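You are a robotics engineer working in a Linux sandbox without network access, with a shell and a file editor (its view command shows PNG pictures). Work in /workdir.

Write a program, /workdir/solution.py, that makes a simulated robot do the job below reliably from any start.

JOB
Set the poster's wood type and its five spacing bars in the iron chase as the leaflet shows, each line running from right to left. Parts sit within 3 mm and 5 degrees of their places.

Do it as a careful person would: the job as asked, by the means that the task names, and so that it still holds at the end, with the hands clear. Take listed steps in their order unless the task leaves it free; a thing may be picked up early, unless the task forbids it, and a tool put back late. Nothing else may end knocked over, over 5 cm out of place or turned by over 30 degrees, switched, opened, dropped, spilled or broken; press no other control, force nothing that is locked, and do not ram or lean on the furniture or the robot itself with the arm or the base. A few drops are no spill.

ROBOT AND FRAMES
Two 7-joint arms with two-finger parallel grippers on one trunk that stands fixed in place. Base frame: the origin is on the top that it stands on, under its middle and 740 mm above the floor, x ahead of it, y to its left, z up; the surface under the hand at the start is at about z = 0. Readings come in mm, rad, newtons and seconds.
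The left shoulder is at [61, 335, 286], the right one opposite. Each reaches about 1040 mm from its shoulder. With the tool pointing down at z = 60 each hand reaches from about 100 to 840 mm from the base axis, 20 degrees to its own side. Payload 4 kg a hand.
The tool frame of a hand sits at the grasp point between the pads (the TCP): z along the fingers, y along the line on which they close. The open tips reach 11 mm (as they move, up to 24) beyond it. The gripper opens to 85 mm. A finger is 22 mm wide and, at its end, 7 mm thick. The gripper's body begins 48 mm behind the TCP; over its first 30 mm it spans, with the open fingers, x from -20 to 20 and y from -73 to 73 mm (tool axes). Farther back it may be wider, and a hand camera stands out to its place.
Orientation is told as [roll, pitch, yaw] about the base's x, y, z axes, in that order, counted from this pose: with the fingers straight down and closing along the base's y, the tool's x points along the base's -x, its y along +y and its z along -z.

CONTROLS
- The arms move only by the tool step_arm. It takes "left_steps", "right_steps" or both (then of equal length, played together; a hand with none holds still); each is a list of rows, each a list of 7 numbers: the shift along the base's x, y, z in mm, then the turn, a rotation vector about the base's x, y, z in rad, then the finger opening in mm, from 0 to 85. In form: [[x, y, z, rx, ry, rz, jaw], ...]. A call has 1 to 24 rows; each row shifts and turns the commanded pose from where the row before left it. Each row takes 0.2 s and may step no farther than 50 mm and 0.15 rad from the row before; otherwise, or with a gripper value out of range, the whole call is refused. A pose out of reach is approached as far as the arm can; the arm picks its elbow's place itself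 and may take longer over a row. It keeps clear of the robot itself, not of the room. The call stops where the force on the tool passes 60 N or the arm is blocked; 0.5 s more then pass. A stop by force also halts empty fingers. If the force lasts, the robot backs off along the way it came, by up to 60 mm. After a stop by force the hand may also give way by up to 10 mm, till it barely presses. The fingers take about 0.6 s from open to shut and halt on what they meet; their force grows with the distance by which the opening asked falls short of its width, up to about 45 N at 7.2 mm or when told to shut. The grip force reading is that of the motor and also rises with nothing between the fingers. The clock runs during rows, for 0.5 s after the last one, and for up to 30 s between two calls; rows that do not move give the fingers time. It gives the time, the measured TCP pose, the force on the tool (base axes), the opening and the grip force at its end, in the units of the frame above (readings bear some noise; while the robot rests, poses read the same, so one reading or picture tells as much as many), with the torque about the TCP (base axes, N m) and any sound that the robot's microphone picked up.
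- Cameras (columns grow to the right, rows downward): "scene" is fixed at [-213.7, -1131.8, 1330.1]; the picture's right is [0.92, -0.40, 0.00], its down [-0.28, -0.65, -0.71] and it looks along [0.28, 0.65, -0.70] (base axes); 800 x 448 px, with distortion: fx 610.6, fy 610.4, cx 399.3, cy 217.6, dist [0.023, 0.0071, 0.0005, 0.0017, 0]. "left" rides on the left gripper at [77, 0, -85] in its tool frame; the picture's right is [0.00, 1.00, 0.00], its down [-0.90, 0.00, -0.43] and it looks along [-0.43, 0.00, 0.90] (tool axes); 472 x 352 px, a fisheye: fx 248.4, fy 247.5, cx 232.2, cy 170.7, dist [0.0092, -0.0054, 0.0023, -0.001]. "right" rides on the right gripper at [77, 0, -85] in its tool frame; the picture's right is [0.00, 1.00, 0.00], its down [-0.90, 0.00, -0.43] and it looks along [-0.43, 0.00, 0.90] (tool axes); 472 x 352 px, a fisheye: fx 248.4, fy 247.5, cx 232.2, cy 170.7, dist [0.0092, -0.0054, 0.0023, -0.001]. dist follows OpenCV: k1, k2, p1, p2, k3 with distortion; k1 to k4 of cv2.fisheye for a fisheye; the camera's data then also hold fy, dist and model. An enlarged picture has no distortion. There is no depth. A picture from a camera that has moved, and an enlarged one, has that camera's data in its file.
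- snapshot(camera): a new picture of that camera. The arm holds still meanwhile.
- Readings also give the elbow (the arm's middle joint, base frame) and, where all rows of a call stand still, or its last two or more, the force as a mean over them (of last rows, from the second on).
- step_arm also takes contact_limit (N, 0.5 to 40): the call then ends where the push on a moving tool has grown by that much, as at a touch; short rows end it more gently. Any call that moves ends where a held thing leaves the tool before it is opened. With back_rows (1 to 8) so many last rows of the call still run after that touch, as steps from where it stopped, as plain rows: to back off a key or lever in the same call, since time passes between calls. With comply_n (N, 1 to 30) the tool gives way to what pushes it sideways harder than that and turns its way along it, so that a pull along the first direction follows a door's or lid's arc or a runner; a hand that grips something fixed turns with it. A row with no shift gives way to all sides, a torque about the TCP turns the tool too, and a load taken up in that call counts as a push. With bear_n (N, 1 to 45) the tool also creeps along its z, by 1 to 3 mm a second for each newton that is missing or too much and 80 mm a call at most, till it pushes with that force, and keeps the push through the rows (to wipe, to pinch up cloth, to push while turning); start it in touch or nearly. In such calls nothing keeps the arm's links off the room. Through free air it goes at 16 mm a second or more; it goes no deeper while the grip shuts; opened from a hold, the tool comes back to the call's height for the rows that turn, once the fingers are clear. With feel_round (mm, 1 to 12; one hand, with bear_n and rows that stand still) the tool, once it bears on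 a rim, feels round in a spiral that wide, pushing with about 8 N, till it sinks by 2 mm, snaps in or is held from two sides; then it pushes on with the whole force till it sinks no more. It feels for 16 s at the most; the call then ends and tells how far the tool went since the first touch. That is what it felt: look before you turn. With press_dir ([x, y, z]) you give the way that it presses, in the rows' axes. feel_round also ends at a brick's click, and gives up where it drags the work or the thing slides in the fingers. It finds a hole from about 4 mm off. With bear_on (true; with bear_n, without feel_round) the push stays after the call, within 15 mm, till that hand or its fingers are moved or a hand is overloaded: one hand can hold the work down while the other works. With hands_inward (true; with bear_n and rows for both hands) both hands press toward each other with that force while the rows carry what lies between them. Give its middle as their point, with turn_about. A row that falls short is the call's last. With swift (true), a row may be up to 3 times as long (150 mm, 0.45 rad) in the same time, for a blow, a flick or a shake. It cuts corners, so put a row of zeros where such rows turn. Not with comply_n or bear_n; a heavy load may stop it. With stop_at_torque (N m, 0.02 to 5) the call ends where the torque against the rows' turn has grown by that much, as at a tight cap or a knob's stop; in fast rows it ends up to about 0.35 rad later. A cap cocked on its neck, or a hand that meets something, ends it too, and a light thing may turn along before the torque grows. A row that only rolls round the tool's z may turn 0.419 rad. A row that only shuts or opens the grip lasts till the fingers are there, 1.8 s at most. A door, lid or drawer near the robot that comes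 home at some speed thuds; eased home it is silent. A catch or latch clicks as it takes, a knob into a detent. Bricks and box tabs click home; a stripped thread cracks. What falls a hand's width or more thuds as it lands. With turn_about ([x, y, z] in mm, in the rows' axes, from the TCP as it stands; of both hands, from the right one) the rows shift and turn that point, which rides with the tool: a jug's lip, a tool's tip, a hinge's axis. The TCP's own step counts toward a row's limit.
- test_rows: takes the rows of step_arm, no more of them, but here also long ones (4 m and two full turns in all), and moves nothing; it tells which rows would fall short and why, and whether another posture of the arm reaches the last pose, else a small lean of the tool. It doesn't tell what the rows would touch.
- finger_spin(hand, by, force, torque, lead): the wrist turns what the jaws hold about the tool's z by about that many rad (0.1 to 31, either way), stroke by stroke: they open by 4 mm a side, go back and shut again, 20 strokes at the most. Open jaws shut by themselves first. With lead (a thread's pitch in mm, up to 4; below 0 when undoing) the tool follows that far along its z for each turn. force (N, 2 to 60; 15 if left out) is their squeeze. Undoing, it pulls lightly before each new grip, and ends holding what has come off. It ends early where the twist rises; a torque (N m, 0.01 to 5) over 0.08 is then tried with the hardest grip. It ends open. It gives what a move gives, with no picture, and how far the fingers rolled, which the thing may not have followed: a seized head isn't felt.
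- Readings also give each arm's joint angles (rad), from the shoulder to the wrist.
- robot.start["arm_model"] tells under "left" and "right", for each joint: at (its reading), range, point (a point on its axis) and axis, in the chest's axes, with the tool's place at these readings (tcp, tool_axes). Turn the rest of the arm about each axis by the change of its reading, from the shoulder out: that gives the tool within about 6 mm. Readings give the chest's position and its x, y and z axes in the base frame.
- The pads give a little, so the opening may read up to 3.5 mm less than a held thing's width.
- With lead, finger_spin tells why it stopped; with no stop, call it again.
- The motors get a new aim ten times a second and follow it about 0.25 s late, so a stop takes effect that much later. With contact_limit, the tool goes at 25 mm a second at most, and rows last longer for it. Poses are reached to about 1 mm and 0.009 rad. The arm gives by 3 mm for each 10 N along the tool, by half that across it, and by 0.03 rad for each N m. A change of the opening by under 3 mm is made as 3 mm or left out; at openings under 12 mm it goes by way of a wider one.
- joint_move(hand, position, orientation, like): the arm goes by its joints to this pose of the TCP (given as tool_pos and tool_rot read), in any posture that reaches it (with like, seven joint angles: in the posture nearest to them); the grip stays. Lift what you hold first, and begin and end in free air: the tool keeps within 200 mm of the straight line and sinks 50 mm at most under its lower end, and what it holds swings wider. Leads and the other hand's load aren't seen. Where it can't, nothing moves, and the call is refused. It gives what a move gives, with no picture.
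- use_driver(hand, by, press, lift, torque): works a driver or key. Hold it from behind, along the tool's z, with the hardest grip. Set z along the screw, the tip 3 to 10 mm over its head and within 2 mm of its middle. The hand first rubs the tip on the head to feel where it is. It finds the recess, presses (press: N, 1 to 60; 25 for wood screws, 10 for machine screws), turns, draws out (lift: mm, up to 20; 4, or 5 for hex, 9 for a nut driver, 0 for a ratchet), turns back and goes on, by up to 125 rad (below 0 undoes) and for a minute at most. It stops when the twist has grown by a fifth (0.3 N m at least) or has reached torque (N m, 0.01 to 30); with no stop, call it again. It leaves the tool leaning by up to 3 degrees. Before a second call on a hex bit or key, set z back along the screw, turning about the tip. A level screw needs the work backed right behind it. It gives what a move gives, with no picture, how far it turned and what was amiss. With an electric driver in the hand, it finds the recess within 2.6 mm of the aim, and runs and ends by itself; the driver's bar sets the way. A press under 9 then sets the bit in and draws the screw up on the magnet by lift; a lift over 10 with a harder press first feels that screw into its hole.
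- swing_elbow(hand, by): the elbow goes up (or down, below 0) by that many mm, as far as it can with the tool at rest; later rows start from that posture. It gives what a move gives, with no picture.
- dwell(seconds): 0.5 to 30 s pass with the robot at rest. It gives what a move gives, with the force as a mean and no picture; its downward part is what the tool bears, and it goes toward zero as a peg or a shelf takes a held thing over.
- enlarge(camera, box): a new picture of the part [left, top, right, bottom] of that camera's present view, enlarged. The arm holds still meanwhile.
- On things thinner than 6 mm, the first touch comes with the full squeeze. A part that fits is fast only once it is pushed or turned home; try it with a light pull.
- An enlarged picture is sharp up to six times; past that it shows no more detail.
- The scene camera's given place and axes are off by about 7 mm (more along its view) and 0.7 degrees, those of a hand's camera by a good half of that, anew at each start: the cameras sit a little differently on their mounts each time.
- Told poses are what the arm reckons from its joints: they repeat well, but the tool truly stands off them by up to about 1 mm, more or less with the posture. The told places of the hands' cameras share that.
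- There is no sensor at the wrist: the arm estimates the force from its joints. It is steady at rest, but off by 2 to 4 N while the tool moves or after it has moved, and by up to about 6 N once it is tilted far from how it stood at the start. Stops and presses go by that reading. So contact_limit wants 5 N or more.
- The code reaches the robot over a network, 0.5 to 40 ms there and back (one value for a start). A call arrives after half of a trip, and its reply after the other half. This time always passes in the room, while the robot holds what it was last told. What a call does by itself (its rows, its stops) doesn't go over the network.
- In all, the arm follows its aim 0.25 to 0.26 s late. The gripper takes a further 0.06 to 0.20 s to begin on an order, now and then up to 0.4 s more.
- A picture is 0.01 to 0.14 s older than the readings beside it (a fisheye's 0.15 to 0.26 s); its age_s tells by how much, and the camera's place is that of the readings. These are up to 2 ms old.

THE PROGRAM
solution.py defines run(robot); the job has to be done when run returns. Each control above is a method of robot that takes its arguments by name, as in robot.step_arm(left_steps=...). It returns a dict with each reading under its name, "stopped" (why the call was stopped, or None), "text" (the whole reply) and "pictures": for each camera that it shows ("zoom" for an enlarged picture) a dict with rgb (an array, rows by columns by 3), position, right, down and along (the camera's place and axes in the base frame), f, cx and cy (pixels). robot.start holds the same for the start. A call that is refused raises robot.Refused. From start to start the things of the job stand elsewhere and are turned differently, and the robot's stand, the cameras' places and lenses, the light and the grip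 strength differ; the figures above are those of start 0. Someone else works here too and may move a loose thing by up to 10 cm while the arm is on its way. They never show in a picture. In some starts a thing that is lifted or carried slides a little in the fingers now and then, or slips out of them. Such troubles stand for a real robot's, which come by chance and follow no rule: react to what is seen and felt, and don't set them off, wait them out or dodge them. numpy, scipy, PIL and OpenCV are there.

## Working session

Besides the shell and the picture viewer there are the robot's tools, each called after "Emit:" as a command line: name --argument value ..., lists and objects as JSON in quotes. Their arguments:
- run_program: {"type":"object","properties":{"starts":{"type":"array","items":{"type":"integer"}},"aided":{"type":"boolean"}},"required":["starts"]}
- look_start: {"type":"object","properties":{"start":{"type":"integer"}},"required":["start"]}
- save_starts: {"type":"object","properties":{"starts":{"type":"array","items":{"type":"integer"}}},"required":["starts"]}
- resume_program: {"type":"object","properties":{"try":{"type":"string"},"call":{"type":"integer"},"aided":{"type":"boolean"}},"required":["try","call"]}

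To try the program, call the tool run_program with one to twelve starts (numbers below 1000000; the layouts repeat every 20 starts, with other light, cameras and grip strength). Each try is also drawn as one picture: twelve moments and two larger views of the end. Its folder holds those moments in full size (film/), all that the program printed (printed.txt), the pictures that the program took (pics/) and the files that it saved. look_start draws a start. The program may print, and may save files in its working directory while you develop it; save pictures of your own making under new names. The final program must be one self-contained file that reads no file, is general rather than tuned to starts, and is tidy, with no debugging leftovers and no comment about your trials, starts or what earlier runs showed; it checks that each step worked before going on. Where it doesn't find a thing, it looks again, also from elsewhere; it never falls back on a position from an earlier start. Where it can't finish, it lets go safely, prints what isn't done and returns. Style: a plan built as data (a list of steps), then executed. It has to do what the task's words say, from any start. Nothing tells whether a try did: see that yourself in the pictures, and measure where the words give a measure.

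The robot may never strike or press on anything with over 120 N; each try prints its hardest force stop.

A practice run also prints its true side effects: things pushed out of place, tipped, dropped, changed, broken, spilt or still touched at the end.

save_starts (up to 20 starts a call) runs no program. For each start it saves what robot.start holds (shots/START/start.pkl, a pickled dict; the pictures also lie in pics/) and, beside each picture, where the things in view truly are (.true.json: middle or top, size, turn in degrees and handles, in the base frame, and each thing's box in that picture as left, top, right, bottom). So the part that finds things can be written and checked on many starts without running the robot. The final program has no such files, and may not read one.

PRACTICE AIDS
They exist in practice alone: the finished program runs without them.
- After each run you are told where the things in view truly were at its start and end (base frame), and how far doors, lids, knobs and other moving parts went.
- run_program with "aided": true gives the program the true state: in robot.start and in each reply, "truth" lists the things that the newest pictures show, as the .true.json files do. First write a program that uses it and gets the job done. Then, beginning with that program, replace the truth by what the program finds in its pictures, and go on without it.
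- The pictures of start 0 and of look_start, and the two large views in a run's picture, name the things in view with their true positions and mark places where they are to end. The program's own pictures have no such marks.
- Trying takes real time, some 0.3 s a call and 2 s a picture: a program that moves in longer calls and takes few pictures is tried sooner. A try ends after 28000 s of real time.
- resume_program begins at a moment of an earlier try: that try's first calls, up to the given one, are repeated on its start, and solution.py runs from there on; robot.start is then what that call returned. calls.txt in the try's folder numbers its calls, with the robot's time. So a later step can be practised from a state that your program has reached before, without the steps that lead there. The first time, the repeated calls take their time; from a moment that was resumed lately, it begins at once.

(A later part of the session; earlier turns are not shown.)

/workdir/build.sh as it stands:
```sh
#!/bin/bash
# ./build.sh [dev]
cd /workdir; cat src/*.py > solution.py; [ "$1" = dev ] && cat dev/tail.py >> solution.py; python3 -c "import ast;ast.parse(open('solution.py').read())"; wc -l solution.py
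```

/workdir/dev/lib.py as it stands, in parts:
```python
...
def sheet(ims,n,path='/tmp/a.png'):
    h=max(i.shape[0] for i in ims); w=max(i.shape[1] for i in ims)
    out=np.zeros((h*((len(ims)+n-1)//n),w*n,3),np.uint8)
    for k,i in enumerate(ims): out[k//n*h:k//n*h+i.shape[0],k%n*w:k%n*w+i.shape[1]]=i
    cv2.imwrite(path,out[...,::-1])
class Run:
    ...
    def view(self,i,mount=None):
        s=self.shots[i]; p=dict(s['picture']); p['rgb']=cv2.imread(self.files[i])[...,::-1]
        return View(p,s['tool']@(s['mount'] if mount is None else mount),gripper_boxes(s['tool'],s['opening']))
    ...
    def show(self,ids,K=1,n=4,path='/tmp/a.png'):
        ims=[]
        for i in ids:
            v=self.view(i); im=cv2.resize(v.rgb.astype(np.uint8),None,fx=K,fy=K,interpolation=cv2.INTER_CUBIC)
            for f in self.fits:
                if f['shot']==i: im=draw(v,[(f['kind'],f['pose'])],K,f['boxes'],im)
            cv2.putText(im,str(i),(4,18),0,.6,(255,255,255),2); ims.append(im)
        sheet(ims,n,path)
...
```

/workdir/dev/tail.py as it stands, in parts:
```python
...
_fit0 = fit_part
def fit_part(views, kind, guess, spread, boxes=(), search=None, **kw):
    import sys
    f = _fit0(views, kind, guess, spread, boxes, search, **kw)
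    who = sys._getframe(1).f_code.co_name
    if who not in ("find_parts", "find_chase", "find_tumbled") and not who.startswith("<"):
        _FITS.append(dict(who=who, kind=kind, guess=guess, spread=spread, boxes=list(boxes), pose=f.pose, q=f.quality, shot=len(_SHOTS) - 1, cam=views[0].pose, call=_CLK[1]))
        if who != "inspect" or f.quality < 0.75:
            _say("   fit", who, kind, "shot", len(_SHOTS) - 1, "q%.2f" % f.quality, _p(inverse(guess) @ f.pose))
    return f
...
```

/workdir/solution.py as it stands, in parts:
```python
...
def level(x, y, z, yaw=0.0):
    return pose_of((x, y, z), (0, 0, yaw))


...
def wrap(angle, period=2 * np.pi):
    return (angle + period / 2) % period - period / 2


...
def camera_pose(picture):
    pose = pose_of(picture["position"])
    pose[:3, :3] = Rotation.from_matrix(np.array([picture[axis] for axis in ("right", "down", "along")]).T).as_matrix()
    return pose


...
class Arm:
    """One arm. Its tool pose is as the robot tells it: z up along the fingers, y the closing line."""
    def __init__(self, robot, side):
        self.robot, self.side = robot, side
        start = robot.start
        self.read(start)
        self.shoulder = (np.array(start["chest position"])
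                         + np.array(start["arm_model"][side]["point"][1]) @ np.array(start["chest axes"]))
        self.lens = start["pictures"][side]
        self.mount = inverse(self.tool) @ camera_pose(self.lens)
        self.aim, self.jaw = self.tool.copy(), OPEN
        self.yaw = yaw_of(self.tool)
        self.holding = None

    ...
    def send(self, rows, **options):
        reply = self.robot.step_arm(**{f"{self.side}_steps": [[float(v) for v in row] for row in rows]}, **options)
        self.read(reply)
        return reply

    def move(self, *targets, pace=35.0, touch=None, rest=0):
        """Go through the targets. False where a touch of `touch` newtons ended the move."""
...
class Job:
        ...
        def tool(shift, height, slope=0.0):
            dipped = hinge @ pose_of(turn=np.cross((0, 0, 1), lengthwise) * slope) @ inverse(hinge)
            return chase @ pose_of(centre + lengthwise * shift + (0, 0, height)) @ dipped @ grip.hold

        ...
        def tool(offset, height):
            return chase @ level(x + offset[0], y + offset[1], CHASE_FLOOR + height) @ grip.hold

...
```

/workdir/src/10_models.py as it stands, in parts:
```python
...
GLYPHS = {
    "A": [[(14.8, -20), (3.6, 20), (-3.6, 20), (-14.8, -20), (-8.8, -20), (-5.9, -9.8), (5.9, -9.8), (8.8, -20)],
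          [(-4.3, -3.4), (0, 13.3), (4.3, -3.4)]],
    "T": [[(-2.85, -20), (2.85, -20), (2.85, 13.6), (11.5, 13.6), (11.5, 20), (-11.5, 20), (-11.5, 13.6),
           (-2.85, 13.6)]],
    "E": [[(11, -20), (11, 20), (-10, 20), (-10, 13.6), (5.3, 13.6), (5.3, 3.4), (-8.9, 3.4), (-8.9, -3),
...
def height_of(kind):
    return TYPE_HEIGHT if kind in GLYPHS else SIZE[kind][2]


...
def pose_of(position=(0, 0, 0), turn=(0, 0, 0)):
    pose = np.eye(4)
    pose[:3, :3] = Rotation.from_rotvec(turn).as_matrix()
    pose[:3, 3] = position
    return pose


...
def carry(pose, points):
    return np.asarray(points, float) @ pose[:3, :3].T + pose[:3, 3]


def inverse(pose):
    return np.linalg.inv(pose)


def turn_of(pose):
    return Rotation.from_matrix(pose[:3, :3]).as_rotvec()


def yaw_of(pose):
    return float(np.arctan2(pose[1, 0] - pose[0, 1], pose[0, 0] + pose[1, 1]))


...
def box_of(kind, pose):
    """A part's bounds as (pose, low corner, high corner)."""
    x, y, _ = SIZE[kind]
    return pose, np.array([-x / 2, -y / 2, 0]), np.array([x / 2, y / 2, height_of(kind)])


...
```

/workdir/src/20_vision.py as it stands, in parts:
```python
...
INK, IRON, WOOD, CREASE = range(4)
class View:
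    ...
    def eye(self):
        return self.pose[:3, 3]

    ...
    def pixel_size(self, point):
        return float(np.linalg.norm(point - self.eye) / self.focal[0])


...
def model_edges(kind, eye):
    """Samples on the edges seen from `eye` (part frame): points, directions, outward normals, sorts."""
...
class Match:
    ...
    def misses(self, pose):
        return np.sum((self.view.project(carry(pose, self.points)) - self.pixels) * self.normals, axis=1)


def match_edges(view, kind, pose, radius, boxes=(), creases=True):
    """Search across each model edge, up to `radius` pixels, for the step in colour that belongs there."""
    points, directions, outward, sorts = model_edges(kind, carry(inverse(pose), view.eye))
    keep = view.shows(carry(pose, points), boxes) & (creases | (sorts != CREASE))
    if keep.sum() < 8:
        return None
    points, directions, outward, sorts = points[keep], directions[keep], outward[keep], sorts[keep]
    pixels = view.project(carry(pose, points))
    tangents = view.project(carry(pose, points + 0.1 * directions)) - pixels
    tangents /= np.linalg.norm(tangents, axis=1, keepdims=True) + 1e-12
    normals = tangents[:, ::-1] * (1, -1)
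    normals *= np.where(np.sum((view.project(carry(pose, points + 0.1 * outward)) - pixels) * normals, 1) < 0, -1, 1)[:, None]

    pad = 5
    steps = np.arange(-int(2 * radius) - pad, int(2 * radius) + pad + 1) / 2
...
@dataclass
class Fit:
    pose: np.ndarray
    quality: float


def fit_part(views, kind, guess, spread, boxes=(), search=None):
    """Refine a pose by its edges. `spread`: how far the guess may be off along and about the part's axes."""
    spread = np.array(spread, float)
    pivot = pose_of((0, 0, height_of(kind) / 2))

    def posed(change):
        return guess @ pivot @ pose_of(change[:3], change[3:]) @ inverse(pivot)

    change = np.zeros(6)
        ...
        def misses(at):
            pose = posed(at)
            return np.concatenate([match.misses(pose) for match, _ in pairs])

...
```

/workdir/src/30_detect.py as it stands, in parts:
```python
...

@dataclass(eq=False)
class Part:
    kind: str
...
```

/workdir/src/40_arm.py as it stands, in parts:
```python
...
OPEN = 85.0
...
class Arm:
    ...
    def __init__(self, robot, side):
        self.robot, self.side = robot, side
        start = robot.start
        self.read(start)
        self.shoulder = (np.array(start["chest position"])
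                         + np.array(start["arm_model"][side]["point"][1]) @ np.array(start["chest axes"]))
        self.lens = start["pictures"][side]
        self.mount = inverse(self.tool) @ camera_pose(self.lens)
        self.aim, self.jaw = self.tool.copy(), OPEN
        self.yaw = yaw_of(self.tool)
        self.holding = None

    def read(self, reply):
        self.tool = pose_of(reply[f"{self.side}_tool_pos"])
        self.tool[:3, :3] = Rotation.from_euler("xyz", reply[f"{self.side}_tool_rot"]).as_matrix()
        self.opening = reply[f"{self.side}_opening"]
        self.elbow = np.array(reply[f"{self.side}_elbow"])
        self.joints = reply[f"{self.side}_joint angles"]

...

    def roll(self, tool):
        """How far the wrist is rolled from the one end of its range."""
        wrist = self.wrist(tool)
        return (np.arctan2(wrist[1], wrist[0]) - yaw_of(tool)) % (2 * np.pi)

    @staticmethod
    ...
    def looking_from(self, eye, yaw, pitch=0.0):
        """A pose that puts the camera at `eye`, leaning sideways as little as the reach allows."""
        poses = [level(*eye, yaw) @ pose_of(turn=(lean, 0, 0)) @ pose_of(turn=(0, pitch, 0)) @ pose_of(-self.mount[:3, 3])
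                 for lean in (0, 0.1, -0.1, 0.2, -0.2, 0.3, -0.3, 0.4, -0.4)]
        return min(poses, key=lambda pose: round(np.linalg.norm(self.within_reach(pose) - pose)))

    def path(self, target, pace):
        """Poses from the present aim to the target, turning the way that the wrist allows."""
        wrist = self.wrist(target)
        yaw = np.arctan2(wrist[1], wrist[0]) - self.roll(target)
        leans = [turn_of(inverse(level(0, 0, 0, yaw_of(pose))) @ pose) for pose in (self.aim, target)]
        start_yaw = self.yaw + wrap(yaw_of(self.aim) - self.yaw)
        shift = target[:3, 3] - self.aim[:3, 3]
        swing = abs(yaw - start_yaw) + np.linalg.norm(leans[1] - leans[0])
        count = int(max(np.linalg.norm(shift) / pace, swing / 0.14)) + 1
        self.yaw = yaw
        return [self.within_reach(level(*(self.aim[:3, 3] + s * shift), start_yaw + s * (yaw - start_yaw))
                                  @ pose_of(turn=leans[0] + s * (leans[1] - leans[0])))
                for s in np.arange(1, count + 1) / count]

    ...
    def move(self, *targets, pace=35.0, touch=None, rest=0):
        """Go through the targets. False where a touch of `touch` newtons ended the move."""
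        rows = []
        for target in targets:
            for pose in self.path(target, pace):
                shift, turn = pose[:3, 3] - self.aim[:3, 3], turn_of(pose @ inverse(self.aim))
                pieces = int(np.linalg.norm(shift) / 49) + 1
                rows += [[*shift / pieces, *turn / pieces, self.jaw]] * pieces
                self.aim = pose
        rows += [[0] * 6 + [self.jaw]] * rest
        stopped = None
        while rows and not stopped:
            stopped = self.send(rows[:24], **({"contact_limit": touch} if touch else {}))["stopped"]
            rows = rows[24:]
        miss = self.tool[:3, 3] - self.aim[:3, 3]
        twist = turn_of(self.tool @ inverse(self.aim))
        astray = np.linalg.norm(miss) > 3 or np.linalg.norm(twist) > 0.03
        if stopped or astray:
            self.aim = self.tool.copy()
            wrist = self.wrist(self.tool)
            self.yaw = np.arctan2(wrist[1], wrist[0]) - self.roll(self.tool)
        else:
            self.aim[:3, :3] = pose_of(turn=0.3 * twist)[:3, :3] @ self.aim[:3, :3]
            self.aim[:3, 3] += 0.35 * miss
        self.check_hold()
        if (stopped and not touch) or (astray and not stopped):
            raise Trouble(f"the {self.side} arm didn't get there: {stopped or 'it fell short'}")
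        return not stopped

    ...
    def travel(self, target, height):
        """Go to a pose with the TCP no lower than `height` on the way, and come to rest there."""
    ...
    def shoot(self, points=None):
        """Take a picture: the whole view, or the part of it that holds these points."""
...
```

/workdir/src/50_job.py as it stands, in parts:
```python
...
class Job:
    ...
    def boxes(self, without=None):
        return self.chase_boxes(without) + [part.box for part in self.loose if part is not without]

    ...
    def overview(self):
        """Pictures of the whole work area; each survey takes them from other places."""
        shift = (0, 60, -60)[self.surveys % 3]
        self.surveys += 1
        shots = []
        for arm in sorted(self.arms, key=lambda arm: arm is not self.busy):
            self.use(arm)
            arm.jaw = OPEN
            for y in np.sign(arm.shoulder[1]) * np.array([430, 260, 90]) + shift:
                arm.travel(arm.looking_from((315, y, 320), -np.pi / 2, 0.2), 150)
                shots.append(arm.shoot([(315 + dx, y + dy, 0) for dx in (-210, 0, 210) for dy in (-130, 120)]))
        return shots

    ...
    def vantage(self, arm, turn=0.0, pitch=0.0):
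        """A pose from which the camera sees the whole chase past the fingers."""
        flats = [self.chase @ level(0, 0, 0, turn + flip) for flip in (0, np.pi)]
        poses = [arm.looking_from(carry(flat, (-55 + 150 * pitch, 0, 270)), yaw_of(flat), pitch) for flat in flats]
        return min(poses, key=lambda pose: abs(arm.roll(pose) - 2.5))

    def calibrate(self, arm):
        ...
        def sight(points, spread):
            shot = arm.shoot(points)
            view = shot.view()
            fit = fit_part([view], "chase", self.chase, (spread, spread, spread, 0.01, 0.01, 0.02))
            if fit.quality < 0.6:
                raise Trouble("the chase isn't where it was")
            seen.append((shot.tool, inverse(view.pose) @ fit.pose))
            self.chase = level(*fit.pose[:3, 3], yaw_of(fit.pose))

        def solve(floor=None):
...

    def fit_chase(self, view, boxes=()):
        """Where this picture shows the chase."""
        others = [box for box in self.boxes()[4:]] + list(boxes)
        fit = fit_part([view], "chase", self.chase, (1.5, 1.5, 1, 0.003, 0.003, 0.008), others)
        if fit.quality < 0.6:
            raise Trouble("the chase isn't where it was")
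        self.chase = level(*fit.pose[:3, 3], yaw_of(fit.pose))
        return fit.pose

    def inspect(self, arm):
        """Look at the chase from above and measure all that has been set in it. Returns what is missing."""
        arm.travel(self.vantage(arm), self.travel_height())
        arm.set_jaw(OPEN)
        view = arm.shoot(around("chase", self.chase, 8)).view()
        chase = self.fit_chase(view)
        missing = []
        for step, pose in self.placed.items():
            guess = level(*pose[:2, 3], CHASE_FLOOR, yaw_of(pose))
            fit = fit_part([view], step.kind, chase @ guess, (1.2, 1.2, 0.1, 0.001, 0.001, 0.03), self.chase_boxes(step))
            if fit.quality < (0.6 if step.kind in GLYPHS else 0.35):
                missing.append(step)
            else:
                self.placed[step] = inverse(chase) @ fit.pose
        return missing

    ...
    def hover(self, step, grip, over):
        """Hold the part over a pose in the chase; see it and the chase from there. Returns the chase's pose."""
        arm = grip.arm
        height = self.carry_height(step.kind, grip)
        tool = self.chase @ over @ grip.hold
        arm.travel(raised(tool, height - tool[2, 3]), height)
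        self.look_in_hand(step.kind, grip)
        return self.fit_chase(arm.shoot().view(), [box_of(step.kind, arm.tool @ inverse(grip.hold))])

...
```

```bash
cd /workdir; cut -c1-150 runs/011_start2/dev.txt | head -20; python3 - <<'E'
exec(open('/workdir/dev/lib.py').read())
R=Run('011'); R.show([0,1,2,4,6,7,8,9],0.7,4)
print([(s['tool'][:3,3].round().tolist(),np.degrees(turn_of(s['tool'])).round().tolist(),s['elbow'].round().tolist()) for s in R.shots[:10]])
E
```

```text
t=0 c=0 recover
t=0 c=0 survey
t=36 c=18 calibrate right
   fit sight chase shot 6 q1.00 [3.9 -4.8 4.4 | -0.0 -0.3 -0.7]
   fit sight chase shot 7 q0.98 [-4.7 0.6 0.6 | -0.5 0.2 0.2]
   fit sight chase shot 8 q1.00 [0.2 -0.1 -0.7 | -0.4 0.2 -0.2]
   send 26 right [260.5 128.5 38.9 | -0.0 -0.0 -90.4] F [ 0.4 -0.3  1.5] open 45.2 stopped in row 14 (right hand): the force on the tool changed by as
   fit sight chase shot 9 q0.00 [0.1 -0.0 -0.1 | -0.2 -0.1 -0.0]
   TROUBLE calibrate the chase isn't where it was
   TROUBLE survey the chase isn't where it was
t=55 c=28 recover
t=57 c=30 survey
t=83 c=45 calibrate left
   fit sight chase shot 16 q1.00 [3.3 0.2 -4.5 | 0.2 -0.2 0.1]
   fit sight chase shot 17 q1.00 [1.6 -5.6 1.4 | -0.4 0.2 -0.2]
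   fit sight chase shot 18 q1.00 [-1.8 -0.2 -1.4 | -0.4 0.2 0.1]
   send 53 left [260.5 127.9 38.7 | -0.1 -0.1 90.0] F [ 2.3 -0.9  1.2] open 45.2 stopped in row 14 (left hand): the force on the tool changed by as mu
   fit sight chase shot 19 q0.00 [0.3 0.1 0.1 | -0.2 -0.2 0.0]
   TROUBLE calibrate the chase isn't where it was
   TROUBLE survey the chase isn't where it was
[([276.0, 370.0, 229.0], [-9.0, 27.0, -91.0], [143.0, 299.0, 697.0]), ([295.0, 200.0, 222.0], [-0.0, 18.0, -90.0], [130.0, 269.0, 696.0]), ([315.0, 30.0, 221.0], [9.0, 9.0, -90.0], [145.0, 189.0, 673.0]), ([306.0, -489.0, 222.0], [5.0, 13.0, -90.0], [111.0, -413.0, 695.0]), ([277.0, -318.0, 228.0], [-9.0, 27.0, -91.0], [143.0, -388.0, 694.0]), ([286.0, -148.0, 225.0], [-4.0, 22.0, -90.0], [160.0, -354.0, 694.0]), ([284.0, 131.0, 191.0], [-0.0, -0.0, 0.0], [202.0, -141.0, 634.0]), ([257.0, 84.0, 171.0], [18.0, 18.0, -89.0], [146.0, -224.0, 684.0]), ([258.0, 109.0, 195.0], [-0.0, -0.0, -90.0], [130.0, -137.0, 653.0]), ([260.0, 128.0, 87.0], [0.0, 0.0, -90.0], [156.0, -79.0, 609.0])]
```

View /tmp/a.png

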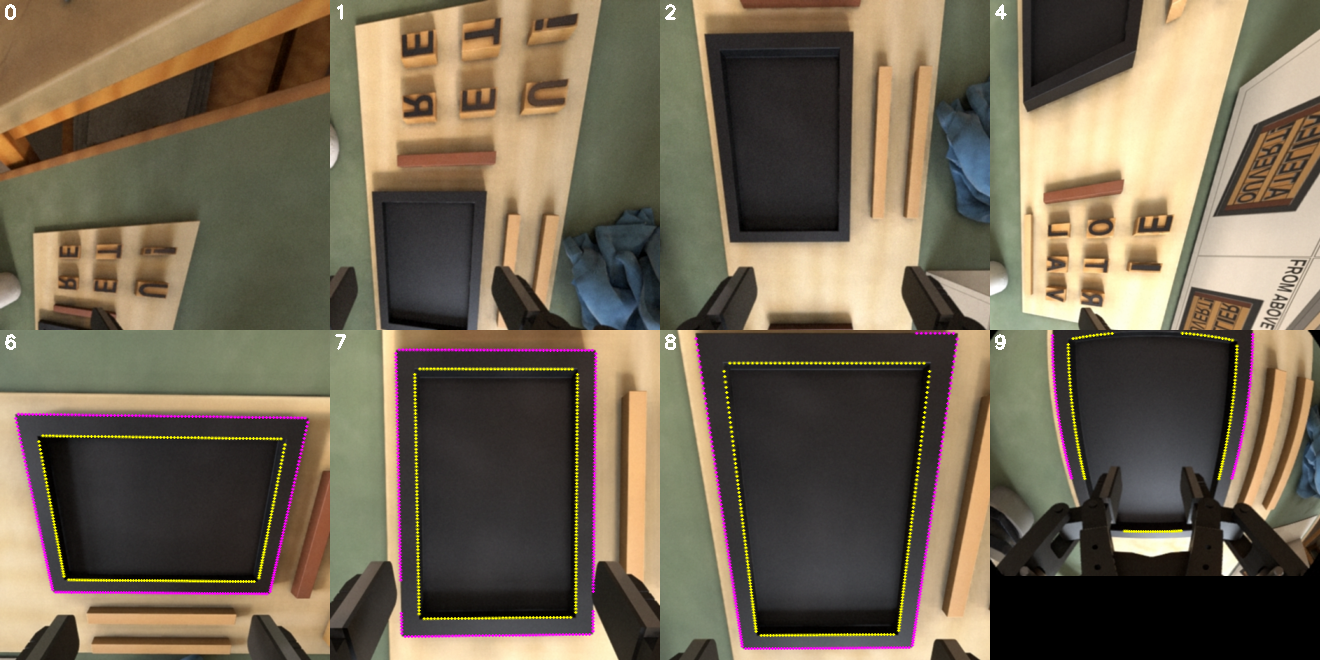

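```bash
cd /workdir; python3 - <<'E'
p='src/20_vision.py'; s=open(p).read()
s=s.replace('''@dataclass
class Match:''','''def joint_edges(kind, eye, riders):
    """The edges of a part, and those of the (kind, pose) `riders` that lie in it."""
    found = [model_edges(kind, eye)]
    for rider, pose in riders:
        points, directions, outward, sorts = model_edges(rider, carry(inverse(pose), eye))
        keep = sorts == (INK if rider in GLYPHS else WOOD)
        turn = pose[:3, :3].T
        found.append((carry(pose, points[keep]), directions[keep] @ turn, outward[keep] @ turn, np.full(keep.sum(), sorts[keep].min(initial=WOOD))))
    return [np.concatenate(column) for column in zip(*found)]


@dataclass
class Match:''').replace("np.full(keep.sum(), sorts[keep].min(initial=WOOD))","sorts[keep]")
s=s.replace("def match_edges(view, kind, pose, radius, boxes=(), creases=True):","def match_edges(view, kind, pose, radius, boxes=(), creases=True, riders=()):")
s=s.replace("points, directions, outward, sorts = model_edges(kind, carry(inverse(pose), view.eye))\n    keep = view.shows","points, directions, outward, sorts = joint_edges(kind, carry(inverse(pose), view.eye), riders)\n    keep = view.shows")
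a=s.index('def fit_part(')
s=s[:a]+'''def fit_part(view, kind, guess, spread, boxes=(), search=None, riders=()):
    """Refine a pose by its edges. `spread`: how far the guess may be off along and about the part's axes."""
    spread = np.array(spread, float)
    pivot = pose_of((0, 0, height_of(kind) / 2))
    pixel = view.pixel_size(guess[:3, 3])

    def posed(change):
        return guess @ pivot @ pose_of(change[:3], change[3:]) @ inverse(pivot)

    change = np.zeros(6)
    search = 2.5 * spread[:2].max() if search is None else search
    for share in (1, 0.6, 0.3, 0.15, 0, 0):
        radius = max(2.0, share * search / pixel)
        match = match_edges(view, kind, posed(change), radius, boxes, share < 0.5, riders)
        if match is None:
            return Fit(guess, 0.0)
        base = match.misses(posed(change))
        slopes = np.stack([(match.misses(posed(change + 1e-4 * unit)) - base) / 1e-4 for unit in np.eye(6)], axis=1)
        step, scale = np.zeros(6), radius / 4
        for widen in (3, 2, 1, 1, 1):
            trust = match.weights / (1 + ((base + slopes @ step) / (widen * scale)) ** 2) / (3 * scale) ** 2
            step = -np.linalg.solve((slopes.T * trust) @ slopes + np.diag(spread ** -2.0),
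                                    (slopes.T * trust) @ base + change / spread ** 2)
        change = change + step
    good = (np.abs(match.misses(posed(change))) < max(1.0, 0.3 / pixel)) * np.clip(3 * match.weights, 0, 1)
    telling = match.sorts == (IRON if kind == "chase" else INK if (match.sorts == INK).sum() > 10 else WOOD)
    shares = [good[telling].sum() / max(telling.sum(), 15)]
    for axis in np.flatnonzero(spread[:2] > 2):
        across = telling & (np.abs(match.directions[:, 1 - axis]) > 0.5)
        shares.append(2 * good[across].sum() / max(across.sum(), 6))
    return Fit(posed(change), float(min(shares)))


'''
s=s.replace('''class Fit:
    pose''','''class Fit:
    """`quality` is the share of the edges that the picture confirms."""
    pose''')
open(p,'w').write(s)
import re
for p in ('src/30_detect.py','src/50_job.py'):
    s=open(p).read()
    s=s.replace("fit_part([view],","fit_part(view,")
    s=re.sub(r"fit_part\(\[(best_view\([^\]]*\))\],",r"fit_part(\1,",s)
    s=s.replace('''                arm.travel(arm.looking_from((315, y, 320), -np.pi / 2, 0.2), 150)
                shots.append(arm.shoot([(315 + dx, y + dy, 0) for dx in (-210, 0, 210) for dy in (-130, 120)]))''','''                arm.travel(arm.looking_from((350, y, 305), -np.pi / 2, 0.2), 150)
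                shots.append(arm.shoot([(x, y + dy, 0) for x in (120, 300, 490) for dy in (-125, 110)]))''')
    s=s.replace('''        others = [box for box in self.boxes()[4:]] + list(boxes)
        fit = fit_part(view, "chase", self.chase, (1.5, 1.5, 1, 0.003, 0.003, 0.008), others)
''','''        fit = fit_part(view, "chase", self.chase, spread, self.boxes()[4:] + list(boxes), riders=riders)
''').replace("def fit_chase(self, view, boxes=()):","def fit_chase(self, view, spread, boxes=(), riders=()):")
    s=s.replace("chase = self.fit_chase(view)\n","chase = self.fit_chase(view, (2.5, 2.5, 1.5, 0.005, 0.005, 0.015))\n")
    s=s.replace('''        return self.fit_chase(arm.shoot().view(), [box_of(step.kind, arm.tool @ inverse(grip.hold))])''','''        held = box_of(step.kind, arm.tool @ inverse(grip.hold))
        riders = [(other.kind, pose) for other, pose in self.placed.items()]
        return self.fit_chase(arm.shoot().view(), (1.5, 1.5, 1, 0.003, 0.003, 0.008), [held], riders)''')
    s=s.replace("poses = [arm.looking_from(carry(flat, (-55 + 150 * pitch, 0, 270)), yaw_of(flat), pitch) for flat in flats]","poses = [arm.looking_from(carry(flat, (-70 + 150 * pitch, 0, 270)), yaw_of(flat), pitch) for flat in flats]")
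    s=s.replace("abs(arm.roll(pose) - 2.5))","abs(arm.roll(pose) - 2.2))")
    open(p,'w').write(s)
p='dev/tail.py'; s=open(p).read()
s=s.replace("def fit_part(views, kind","def fit_part(view, kind").replace("_fit0(views,","_fit0(view,").replace("cam=views[0].pose","cam=view.pose, riders=kw.get('riders', ())")
open(p,'w').write(s)
E
./build.sh dev
```

```text
1268 solution.py
```

Emit:
run_program --starts '[2]'

```text
start 2: the program ran to its end; ended at 261 s after 136 calls; force stops 0; side effects: none; picture: runs/012_start2/film.png
truly, at the start (base frame, mm): iron type chase middle [260.0, 128.0, 23.0], turned -90.0 degrees; short spacing bar middle [285.0, 296.0, 20.0], turned -90.0 degrees; short spacing bar middle [285.0, -152.0, 20.0], turned -90.0 degrees; long spacing bar middle [385.0, 128.0, 20.0], turned -90.0 degrees; long spacing bar middle [433.0, 128.0, 20.0], turned -90.0 degrees; long spacing bar middle [180.0, -272.0, 20.0], turned -90.0 degrees; letter a block middle [250.0, -285.0, 24.0], turned -90.0 degrees; letter t block middle [327.0, 431.0, 24.0], turned -90.0 degrees; letter e block middle [327.0, 363.0, 24.0], turned -90.0 degrees; letter l block middle [250.0, -217.0, 24.0], turned -90.0 degrees; letter i block middle [404.0, -285.0, 24.0], turned -90.0 degrees; letter e block middle [250.0, 431.0, 24.0], turned -90.0 degrees; letter r block middle [250.0, 363.0, 24.0], turned -90.0 degrees; letter o block middle [327.0, -217.0, 24.0], turned -90.0 degrees; letter u block middle [404.0, 363.0, 24.0], turned -90.0 degrees; letter v block middle [250.0, -353.0, 24.0], turned -90.0 degrees
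truly, at the end (base frame, mm): iron type chase middle [260.0, 128.0, 23.0], turned -90.0 degrees; short spacing bar middle [260.0, 221.0, 25.0], turned -91.0 degrees; short spacing bar middle [260.0, 32.0, 25.0], turned -90.0 degrees; long spacing bar middle [385.0, 128.0, 20.0], turned -90.0 degrees; long spacing bar middle [433.0, 128.0, 20.0], turned -90.0 degrees; long spacing bar middle [180.0, -272.0, 20.0], turned -90.0 degrees; letter a block middle [250.0, -285.0, 24.0], turned -90.0 degrees; letter t block middle [327.0, 431.0, 24.0], turned -90.0 degrees; letter e block middle [327.0, 363.0, 24.0], turned -90.0 degrees; letter l block middle [250.0, -217.0, 24.0], turned -90.0 degrees; letter i block middle [404.0, -285.0, 24.0], turned -90.0 degrees; letter e block middle [250.0, 431.0, 24.0], turned -90.0 degrees; letter r block middle [250.0, 363.0, 24.0], turned -90.0 degrees; letter o block middle [327.0, -217.0, 24.0], turned -90.0 degrees; letter u block middle [404.0, 363.0, 24.0], turned -90.0 degrees; letter v block middle [250.0, -353.0, 24.0], turned -90.0 degrees
no room for a finger beside the short bar
no grip reaches the short bar
no grip reaches the short bar
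```

```bash
cd /workdir; cut -c1-190 runs/012_start2/dev.txt | sed 's/stopped in row.*/STOP/' | head -62 | tail -48; python3 - <<'E'
exec(open('/workdir/dev/lib.py').read())
R=Run('012'); R.show([1,4,15,16,17,19,20,27],0.7,4)
E
```

```text
   fit sight chase shot 13 q1.00 [0.3 0.0 -0.3 | -0.1 -0.1 -0.0]
   mount [-76.3 -1.6 90.3 | 113.2 112.8 25.4] chase [259.4 127.4 12.1 | 0.0 0.0 -89.8]
   parts 19 short bar(285,-152,12,90) E(405,-218,11,-90) short bar(284,295,12,90) I(404,-286,12,90) U(404,363,12,-90) T(327,430,12,-90) T(327,-286,12,-90) E(249,430,12,-90) V(250,-353,11,-90
t=80 c=41 work_on short bar at (100, 0)
t=80 c=41 take short bar[284.9 -152.4 11.6 | 0.0 0.0 -90.1] right[0.0 0.0 31.3 | 0.0 0.0 -90.0]
   fit take short bar shot 14 q0.72 [0.1 0.0 0.3 | -0.0 0.0 -0.3]
   fit look_in_hand short bar shot 15 q0.80 [-0.1 0.3 -0.7 | 0.1 0.0 -0.1]
   fit fit_chase chase shot 16 q1.00 [-0.9 1.2 -0.2 | -0.0 0.0 -0.4]
t=120 c=55 seat short bar at (100, 0) right[-0.3 -0.4 31.8 | 0.1 -0.0 -90.1] [260.6 128.4 11.9 | 0.0 0.0 -90.2] [259.9 40.5 47.6 | -0.0 0.0 179.7]
   seat [-12.4 0.1 0.0 | -0.0 0.1 -0.1]
t=124 c=58 push_home short bar at (100, 0) right
   send 62 right [261.0 47.3 47.5 | -0.2 -0.8 179.9] F [-0.2  2.2  0.7] open 0.0 STOP
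t=132 c=63 inspect right
   fit fit_chase chase shot 17 q1.00 [0.6 -0.2 0.2 | -0.0 -0.0 -0.1]
   fit inspect short bar shot 17 q0.57 [0.4 -0.0 0.0 | 0.0 0.0 -0.0]
   set: s(0.9,0.1,-0.0) elbow [ 198.  -152.2  641. ]
t=137 c=66 work_on short bar at (-100, 0)
t=137 c=66 take short bar[283.8 295.5 11.6 | 0.0 0.0 -89.9] right[0.0 0.0 31.3 | 0.0 0.0 -90.0]
   fit take short bar shot 18 q0.76 [-0.7 1.5 0.4 | -0.0 -0.0 -0.3]
   fit look_in_hand short bar shot 19 q0.98 [-0.0 -0.1 -0.7 | 0.1 0.0 -0.1]
   fit fit_chase chase shot 20 q1.00 [-0.4 -0.3 -0.0 | -0.0 0.0 0.1]
t=151 c=77 seat short bar at (-100, 0) right[-0.3 -0.2 32.3 | -0.1 -0.2 -90.1] [260.0 128.2 12.1 | -0.0 0.0 -90.2] [260.1 216.8 48.3 | 0.4 0.1 179.7]
   seat [12.2 -0.2 -0.0 | -0.0 -0.1 -0.0]
t=154 c=80 push_home short bar at (-100, 0) right
   send 83 right [260.3 197.5 50.9 | 0.4 -0.0 179.7] F [-0.2  1.3  1.9] open 0.0 STOP
   TROUBLE push_home no room for a finger beside the short bar
   TROUBLE work_on no room for a finger beside the short bar
t=158 c=83 recover
t=161 c=85 survey
t=187 c=100 inspect left
   fit fit_chase chase shot 27 q1.00 [-0.3 0.6 0.3 | 0.0 -0.1 0.1]
   fit inspect short bar shot 27 q0.69 [-0.1 -0.0 0.0 | 0.0 0.0 -0.2]
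   fit inspect short bar shot 27 q0.18 [-0.2 0.3 0.0 | 0.0 0.0 0.5]
   set: s(0.8,0.1,-0.2) s(12.2,-0.2,-0.0) elbow [139.  294.1 697.9]
   parts 18 T(327,430,12,-90) !(404,430,13,-90) E(326,362,11,-90) R(249,362,11,-90) E(249,430,11,-90) E(404,-218,12,-90) T(327,-285,12,-90) I(405,-286,12,90) V(250,-353,12,-90) A(250,-285,12
t=190 c=103 work_on short bar at (-100, 0)
   TROUBLE work_on no grip reaches the short bar
t=190 c=103 recover
t=204 c=105 survey
t=228 c=120 inspect right
   fit fit_chase chase shot 34 q1.00 [-1.2 1.5 -0.2 | -0.0 -0.0 -0.3]
   fit inspect short bar shot 34 q0.58 [0.1 0.1 0.0 | -0.0 0.0 0.2]
   set: s(0.9,0.1,0.0) elbow [ 184.8 -150.   645.2]
   parts 18 T(326,431,11,-90) E(249,430,11,-90) T(327,-286,11,-90) E(404,-218,12,-90) R(249,362,12,-90) I(404,-286,11,90) E(327,362,12,-90) L(250,-218,11,-90) R(327,-354,12,-91) U(404,362,12
t=234 c=123 work_on short bar at (-100, 0)
   TROUBLE work_on no grip reaches the short bar
t=234 c=123 recover
END t=261 calls=129 real=250
```

View /tmp/a.png

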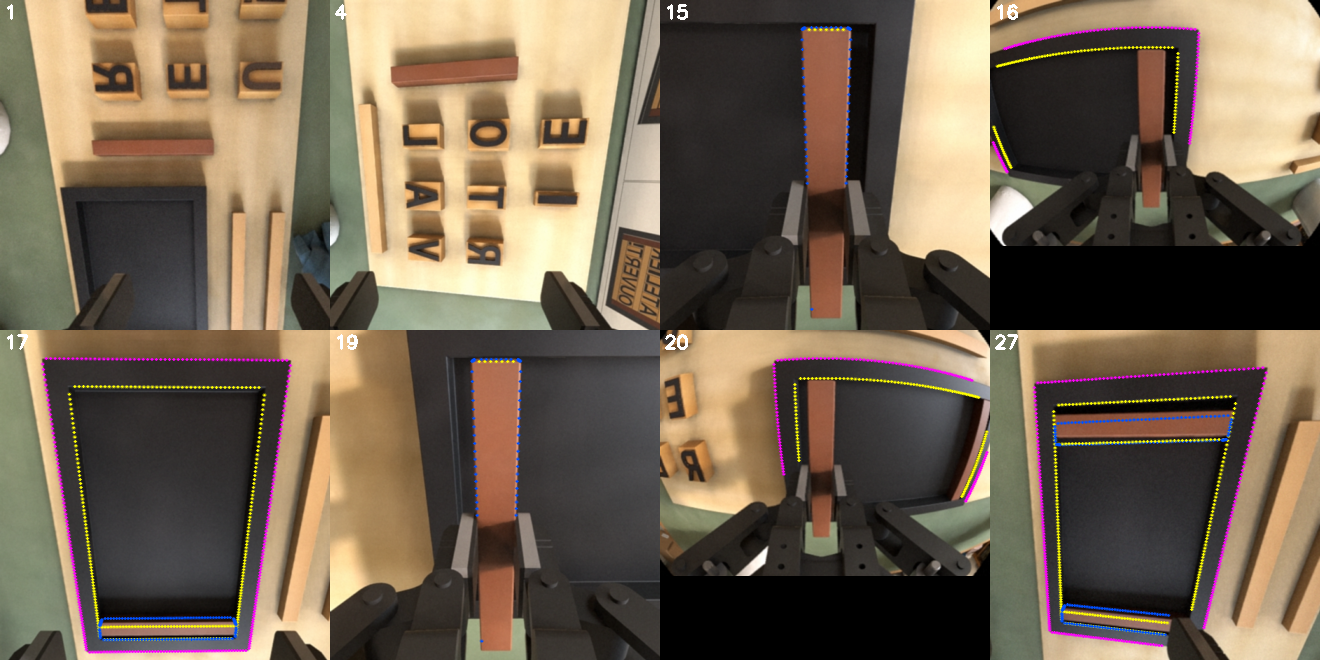

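```bash
cd /workdir; grep "send" runs/012_start2/dev.txt | cut -c1-260; sed -n '58,70p;82,92p' runs/012_start2/calls.txt; cat runs/012_start2/printed.txt | head; python3 - <<'E'
exec(open('/workdir/dev/lib.py').read())
R=Run('012'); 
sheet([cv2.resize(R.view(i).rgb.astype(np.uint8)[330:472,90:400],None,fx=3,fy=3,interpolation=cv2.INTER_CUBIC) for i in (17,34)],1)
E
```

```text
   send 26 right [261.3 127.0 38.7 | -0.1 0.1 -90.4] F [-1.1  0.2  2.1] open 45.2 stopped in row 14 (right hand): the force on the tool changed by as much as was asked; the commanded pose now 
   send 39 left [259.4 127.1 38.8 | -0.1 -0.1 -89.7] F [-0.6 -0.5 -0.1] open 45.2 stopped in row 13 (left hand): the force on the tool changed by as much as was asked; the commanded pose now l
   send 62 right [261.0 47.3 47.5 | -0.2 -0.8 179.9] F [-0.2  2.2  0.7] open 0.0 stopped in row 12 (right hand): the force on the tool changed by as much as was asked; the commanded pose now 
   send 83 right [260.3 197.5 50.9 | 0.4 -0.0 179.7] F [-0.2  1.3  1.9] open 0.0 stopped in row 5 (right hand): the force on the tool changed by as much as was asked; the commanded pose now l
58 117.0 s step_arm
59 120.4 s step_arm
60 121.7 s step_arm
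61 122.8 s step_arm
62 124.0 s step_arm
63 125.1 s step_arm
64 125.8 s step_arm
65 127.3 s step_arm
66 130.4 s step_arm
67 131.5 s step_arm
68 135.0 s step_arm
69 136.6 s step_arm
70 136.6 s enlarge
82 151.9 s step_arm
83 153.2 s step_arm
84 154.3 s step_arm
85 155.5 s step_arm
86 156.2 s step_arm
87 158.0 s step_arm
88 159.2 s step_arm
89 160.9 s step_arm
90 166.2 s step_arm
91 167.8 s swing_elbow
92 167.8 s enlarge
no room for a finger beside the short bar
no grip reaches the short bar
no grip reaches the short bar
```

View /tmp/a.png

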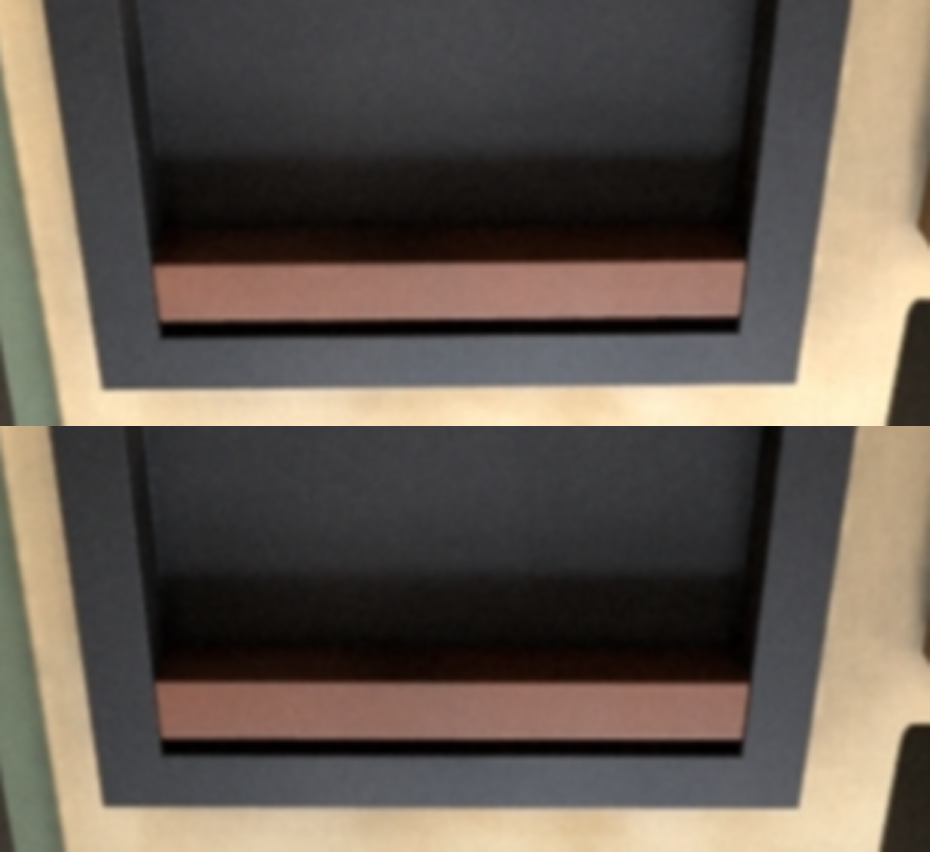

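```bash
cd /workdir; ./build.sh; cat >> solution.py <<'E'

def run(robot):
    L=open('exp.txt','w')
    def say(*a): print(*a,file=L,flush=True)
    arm=Arm(robot,'right'); arm.jaw=0
    say(arm.tool[:3,3],arm.opening)
    def T(x,y,z,yaw=np.pi): return level(x,y,z,yaw)
    def st(r): return "%s F %s T %s %s"%(arm.tool[:3,3].round(1),r['right_ft_force'],r['right_ft_torque'],(r['stopped'] or '')[:20])
    arm.move(T(260,59.5,70))
    for dz in (-12,-5,-3,-3):
        r=arm.send([[0,0,dz,0,0,0,0]]); say('down',st(r))
    for i in range(11):
        r=arm.send([[0,-1.6,0,0,0,0,0]]); say('push',st(r))
        if i in (6,): robot.enlarge(camera='right',box=[150,130,320,300])
    r=arm.send([[0,3,0,0,0,0,0],[0,0,30,0,0,0,0]]); arm.aim=arm.tool.copy()
    for (x,y,yaw) in ((260,197,np.pi),(260,60,np.pi),(300,130,-np.pi/2)):
      for limit in (5,8):
        out=[]
        for d,pace in (((0,0,-21),5),((0,-16,0),1.5),((0,16,0),1.5),((0,0,-21),2),((16,0,0),1.5)):
            arm.move(T(x,y-15,100,yaw),T(x,y,100,yaw))
            n=int(np.linalg.norm(d)/pace)+1
            r=arm.send([[*(np.array(d)/n),0,0,0,0]]*n,contact_limit=limit)
            out.append((r['stopped'] or '-')[11:18]+str(np.round(r['right_ft_force'],0)))
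            arm.aim=arm.tool.copy() if r['stopped'] else pose_of(d)@arm.aim
        say(x,y,limit,out)
    say(r['text'])
E
```

```text
1202 solution.py
```

Emit:
resume_program --try "012_start2" --call 65

```text
start 2: the program crashed; ended at 127 s after 0 calls; force stops 0; side effects: none; picture: runs/013_start2/film.png
truly, at the start (base frame, mm): iron type chase middle [260.0, 128.0, 23.0], turned -90.0 degrees; short spacing bar middle [285.0, 296.0, 20.0], turned -90.0 degrees; short spacing bar middle [285.0, -152.0, 20.0], turned -90.0 degrees; long spacing bar middle [385.0, 128.0, 20.0], turned -90.0 degrees; long spacing bar middle [433.0, 128.0, 20.0], turned -90.0 degrees; long spacing bar middle [180.0, -272.0, 20.0], turned -90.0 degrees; letter a block middle [250.0, -285.0, 24.0], turned -90.0 degrees; letter t block middle [327.0, 431.0, 24.0], turned -90.0 degrees; letter e block middle [327.0, 363.0, 24.0], turned -90.0 degrees; letter l block middle [250.0, -217.0, 24.0], turned -90.0 degrees; letter i block middle [404.0, -285.0, 24.0], turned -90.0 degrees; letter e block middle [250.0, 431.0, 24.0], turned -90.0 degrees; letter r block middle [250.0, 363.0, 24.0], turned -90.0 degrees; letter o block middle [327.0, -217.0, 24.0], turned -90.0 degrees; letter u block middle [404.0, 363.0, 24.0], turned -90.0 degrees; letter v block middle [250.0, -353.0, 24.0], turned -90.0 degrees
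truly, at the end (base frame, mm): iron type chase middle [260.0, 128.0, 23.0], turned -90.0 degrees; short spacing bar middle [285.0, 296.0, 20.0], turned -90.0 degrees; short spacing bar middle [260.0, 38.0, 25.0], turned -90.0 degrees; long spacing bar middle [385.0, 128.0, 20.0], turned -90.0 degrees; long spacing bar middle [433.0, 128.0, 20.0], turned -90.0 degrees; long spacing bar middle [180.0, -272.0, 20.0], turned -90.0 degrees; letter a block middle [250.0, -285.0, 24.0], turned -90.0 degrees; letter t block middle [327.0, 431.0, 24.0], turned -90.0 degrees; letter e block middle [327.0, 363.0, 24.0], turned -90.0 degrees; letter l block middle [250.0, -217.0, 24.0], turned -90.0 degrees; letter i block middle [404.0, -285.0, 24.0], turned -90.0 degrees; letter e block middle [250.0, 431.0, 24.0], turned -90.0 degrees; letter r block middle [250.0, 363.0, 24.0], turned -90.0 degrees; letter o block middle [327.0, -217.0, 24.0], turned -90.0 degrees; letter u block middle [404.0, 363.0, 24.0], turned -90.0 degrees; letter v block middle [250.0, -353.0, 24.0], turned -90.0 degrees
Traceback (most recent call last):
  File "solution.py", line 1207, in run
    arm=Arm(robot,'right'); arm.jaw=0
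  File "solution.py", line 548, in __init__
    self.lens = start["pictures"][side]
                ~~~~~~~~~~~~~~~~~^^^^^^
KeyError: 'right'
```

```bash
cd /workdir; python3 - <<'E'
s=open('solution.py').read()
s=s.replace('''        self.lens = start["pictures"][side]
        self.mount = inverse(self.tool) @ camera_pose(self.lens)
''','')
s=s.replace('''        self.shoulder = (np.array(start["chest position"])
                         + np.array(start["arm_model"][side]["point"][1]) @ np.array(start["chest axes"]))''','''        self.shoulder = np.array([60,-330,286.])''')
open('solution.py','w').write(s)
E
```

```text
(no output)
```

Emit:
resume_program --try "012_start2" --call 65

```text
start 2: the program crashed; ended at 133 s after 2 calls; force stops 0; side effects: none; picture: runs/014_start2/film.png
truly, at the start (base frame, mm): iron type chase middle [260.0, 128.0, 23.0], turned -90.0 degrees; short spacing bar middle [285.0, 296.0, 20.0], turned -90.0 degrees; short spacing bar middle [285.0, -152.0, 20.0], turned -90.0 degrees; long spacing bar middle [385.0, 128.0, 20.0], turned -90.0 degrees; long spacing bar middle [433.0, 128.0, 20.0], turned -90.0 degrees; long spacing bar middle [180.0, -272.0, 20.0], turned -90.0 degrees; letter a block middle [250.0, -285.0, 24.0], turned -90.0 degrees; letter t block middle [327.0, 431.0, 24.0], turned -90.0 degrees; letter e block middle [327.0, 363.0, 24.0], turned -90.0 degrees; letter l block middle [250.0, -217.0, 24.0], turned -90.0 degrees; letter i block middle [404.0, -285.0, 24.0], turned -90.0 degrees; letter e block middle [250.0, 431.0, 24.0], turned -90.0 degrees; letter r block middle [250.0, 363.0, 24.0], turned -90.0 degrees; letter o block middle [327.0, -217.0, 24.0], turned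 -90.0 degrees; letter u block middle [404.0, 363.0, 24.0], turned -90.0 degrees; letter v block middle [250.0, -353.0, 24.0], turned -90.0 degrees
truly, at the end (base frame, mm): iron type chase middle [260.0, 128.0, 23.0], turned -90.0 degrees; short spacing bar middle [285.0, 296.0, 20.0], turned -90.0 degrees; short spacing bar middle [260.0, 37.0, 25.0], turned -90.0 degrees; long spacing bar middle [385.0, 128.0, 20.0], turned -90.0 degrees; long spacing bar middle [433.0, 128.0, 20.0], turned -90.0 degrees; long spacing bar middle [180.0, -272.0, 20.0], turned -90.0 degrees; letter a block middle [250.0, -285.0, 24.0], turned -90.0 degrees; letter t block middle [327.0, 431.0, 24.0], turned -90.0 degrees; letter e block middle [327.0, 363.0, 24.0], turned -90.0 degrees; letter l block middle [250.0, -217.0, 24.0], turned -90.0 degrees; letter i block middle [404.0, -285.0, 24.0], turned -90.0 degrees; letter e block middle [250.0, 431.0, 24.0], turned -90.0 degrees; letter r block middle [250.0, 363.0, 24.0], turned -90.0 degrees; letter o block middle [327.0, -217.0, 24.0], turned -90.0 degrees; letter u block middle [404.0, 363.0, 24.0], turned -90.0 degrees; letter v block middle [250.0, -353.0, 24.0], turned -90.0 degrees
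Traceback (most recent call last):
  File "solution.py", line 1208, in run
    arm.move(T(260,59.5,70))
    ~~~~~~~~^^^^^^^^^^^^^^^^
  File "solution.py", line 639, in move
    raise Trouble(f"the {self.side} arm didn't get there: {stopped or 'it fell short'}")
<run_path>.Trouble: the right arm didn't get there: it fell short
```

```bash
cd /workdir; cat runs/014_start2/exp.txt | cut -c1-220
```

```text
[260.1  59.1  46.5] 0.0
```

```bash
cd /workdir; python3 - <<'E'
for p in ('solution.py','src/40_arm.py'):
    s=open(p).read()
    s=s.replace('''        self.aim, self.jaw = self.tool.copy(), OPEN
        self.yaw = yaw_of(self.tool)
''','''        self.aim, self.jaw = self.tool.copy(), OPEN
''')
    s=s.replace('''        wrist = self.wrist(target)
        yaw = np.arctan2(wrist[1], wrist[0]) - self.roll(target)
''','''        start_yaw, yaw = (self.heading(pose) - self.roll(pose) for pose in (self.aim, target))
''').replace('''        start_yaw = self.yaw + wrap(yaw_of(self.aim) - self.yaw)
''','').replace("        self.yaw = yaw\n","").replace('''            wrist = self.wrist(self.tool)
            self.yaw = np.arctan2(wrist[1], wrist[0]) - self.roll(self.tool)
''','')
    s=s.replace('''    def roll(self, tool):
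        """How far the wrist is rolled from the one end of its range."""
        wrist = self.wrist(tool)
        return (np.arctan2(wrist[1], wrist[0]) - yaw_of(tool)) % (2 * np.pi)
''','''    def heading(self, tool):
        return np.arctan2(*self.wrist(tool)[1::-1])

    def roll(self, tool):
        """How far the wrist is rolled from the one end of its range."""
        return (self.heading(tool) - yaw_of(tool)) % (2 * np.pi)
''')
    if p=='solution.py':
        s=s.replace("    arm.move(T(260,59.5,70))\n","""    def bar(box=[130,100,340,310]):
        r=robot.enlarge(camera='right',box=box); say('   truth',[(t.get('middle')) for t in r['truth'] if 'short' in str(t)])
    bar(); arm.move(T(260,59.5,70)); bar()
""").replace("say('down',st(r))","say('down',st(r)); bar()").replace("if i in (6,): robot.enlarge(camera='right',box=[150,130,320,300])","if i%2==0: bar()")
    open(p,'w').write(s)
E
```

```text
(no output)
```

Emit:
resume_program --try "012_start2" --call 62 --aided true

```text
start 2: the program ran to its end; ended at 244 s after 89 calls; force stops 0; side effects: none; picture: runs/015_start2/film.png
truly, at the start (base frame, mm): iron type chase middle [260.0, 128.0, 23.0], turned -90.0 degrees; short spacing bar middle [285.0, 296.0, 20.0], turned -90.0 degrees; short spacing bar middle [285.0, -152.0, 20.0], turned -90.0 degrees; long spacing bar middle [385.0, 128.0, 20.0], turned -90.0 degrees; long spacing bar middle [433.0, 128.0, 20.0], turned -90.0 degrees; long spacing bar middle [180.0, -272.0, 20.0], turned -90.0 degrees; letter a block middle [250.0, -285.0, 24.0], turned -90.0 degrees; letter t block middle [327.0, 431.0, 24.0], turned -90.0 degrees; letter e block middle [327.0, 363.0, 24.0], turned -90.0 degrees; letter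 l block middle [250.0, -217.0, 24.0], turned -90.0 degrees; letter i block middle [404.0, -285.0, 24.0], turned -90.0 degrees; letter e block middle [250.0, 431.0, 24.0], turned -90.0 degrees; letter r block middle [250.0, 363.0, 24.0], turned -90.0 degrees; letter o block middle [327.0, -217.0, 24.0], turned -90.0 degrees; letter u block middle [404.0, 363.0, 24.0], turned -90.0 degrees; letter v block middle [250.0, -353.0, 24.0], turned -90.0 degrees
truly, at the end (base frame, mm): iron type chase middle [260.0, 128.0, 23.0], turned -90.0 degrees; short spacing bar middle [285.0, 296.0, 20.0], turned -90.0 degrees; short spacing bar middle [260.0, 35.0, 25.0], turned -90.0 degrees; long spacing bar middle [385.0, 128.0, 20.0], turned -90.0 degrees; long spacing bar middle [433.0, 128.0, 20.0], turned -90.0 degrees; long spacing bar middle [180.0, -272.0, 20.0], turned -90.0 degrees; letter a block middle [250.0, -285.0, 24.0], turned -90.0 degrees; letter t block middle [327.0, 431.0, 24.0], turned -90.0 degrees; letter e block middle [327.0, 363.0, 24.0], turned -90.0 degrees; letter i block middle [404.0, -285.0, 24.0], turned -90.0 degrees; letter e block middle [250.0, 431.0, 24.0], turned -90.0 degrees; letter r block middle [250.0, 363.0, 24.0], turned -90.0 degrees; letter o block middle [327.0, -217.0, 24.0], turned -90.0 degrees; letter u block middle [404.0, 363.0, 24.0], turned -90.0 degrees; letter v block middle [250.0, -353.0, 24.0], turned -90.0 degrees; letter e block middle [404.0, -217.0, 24.0], turned -90.0 degrees
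```

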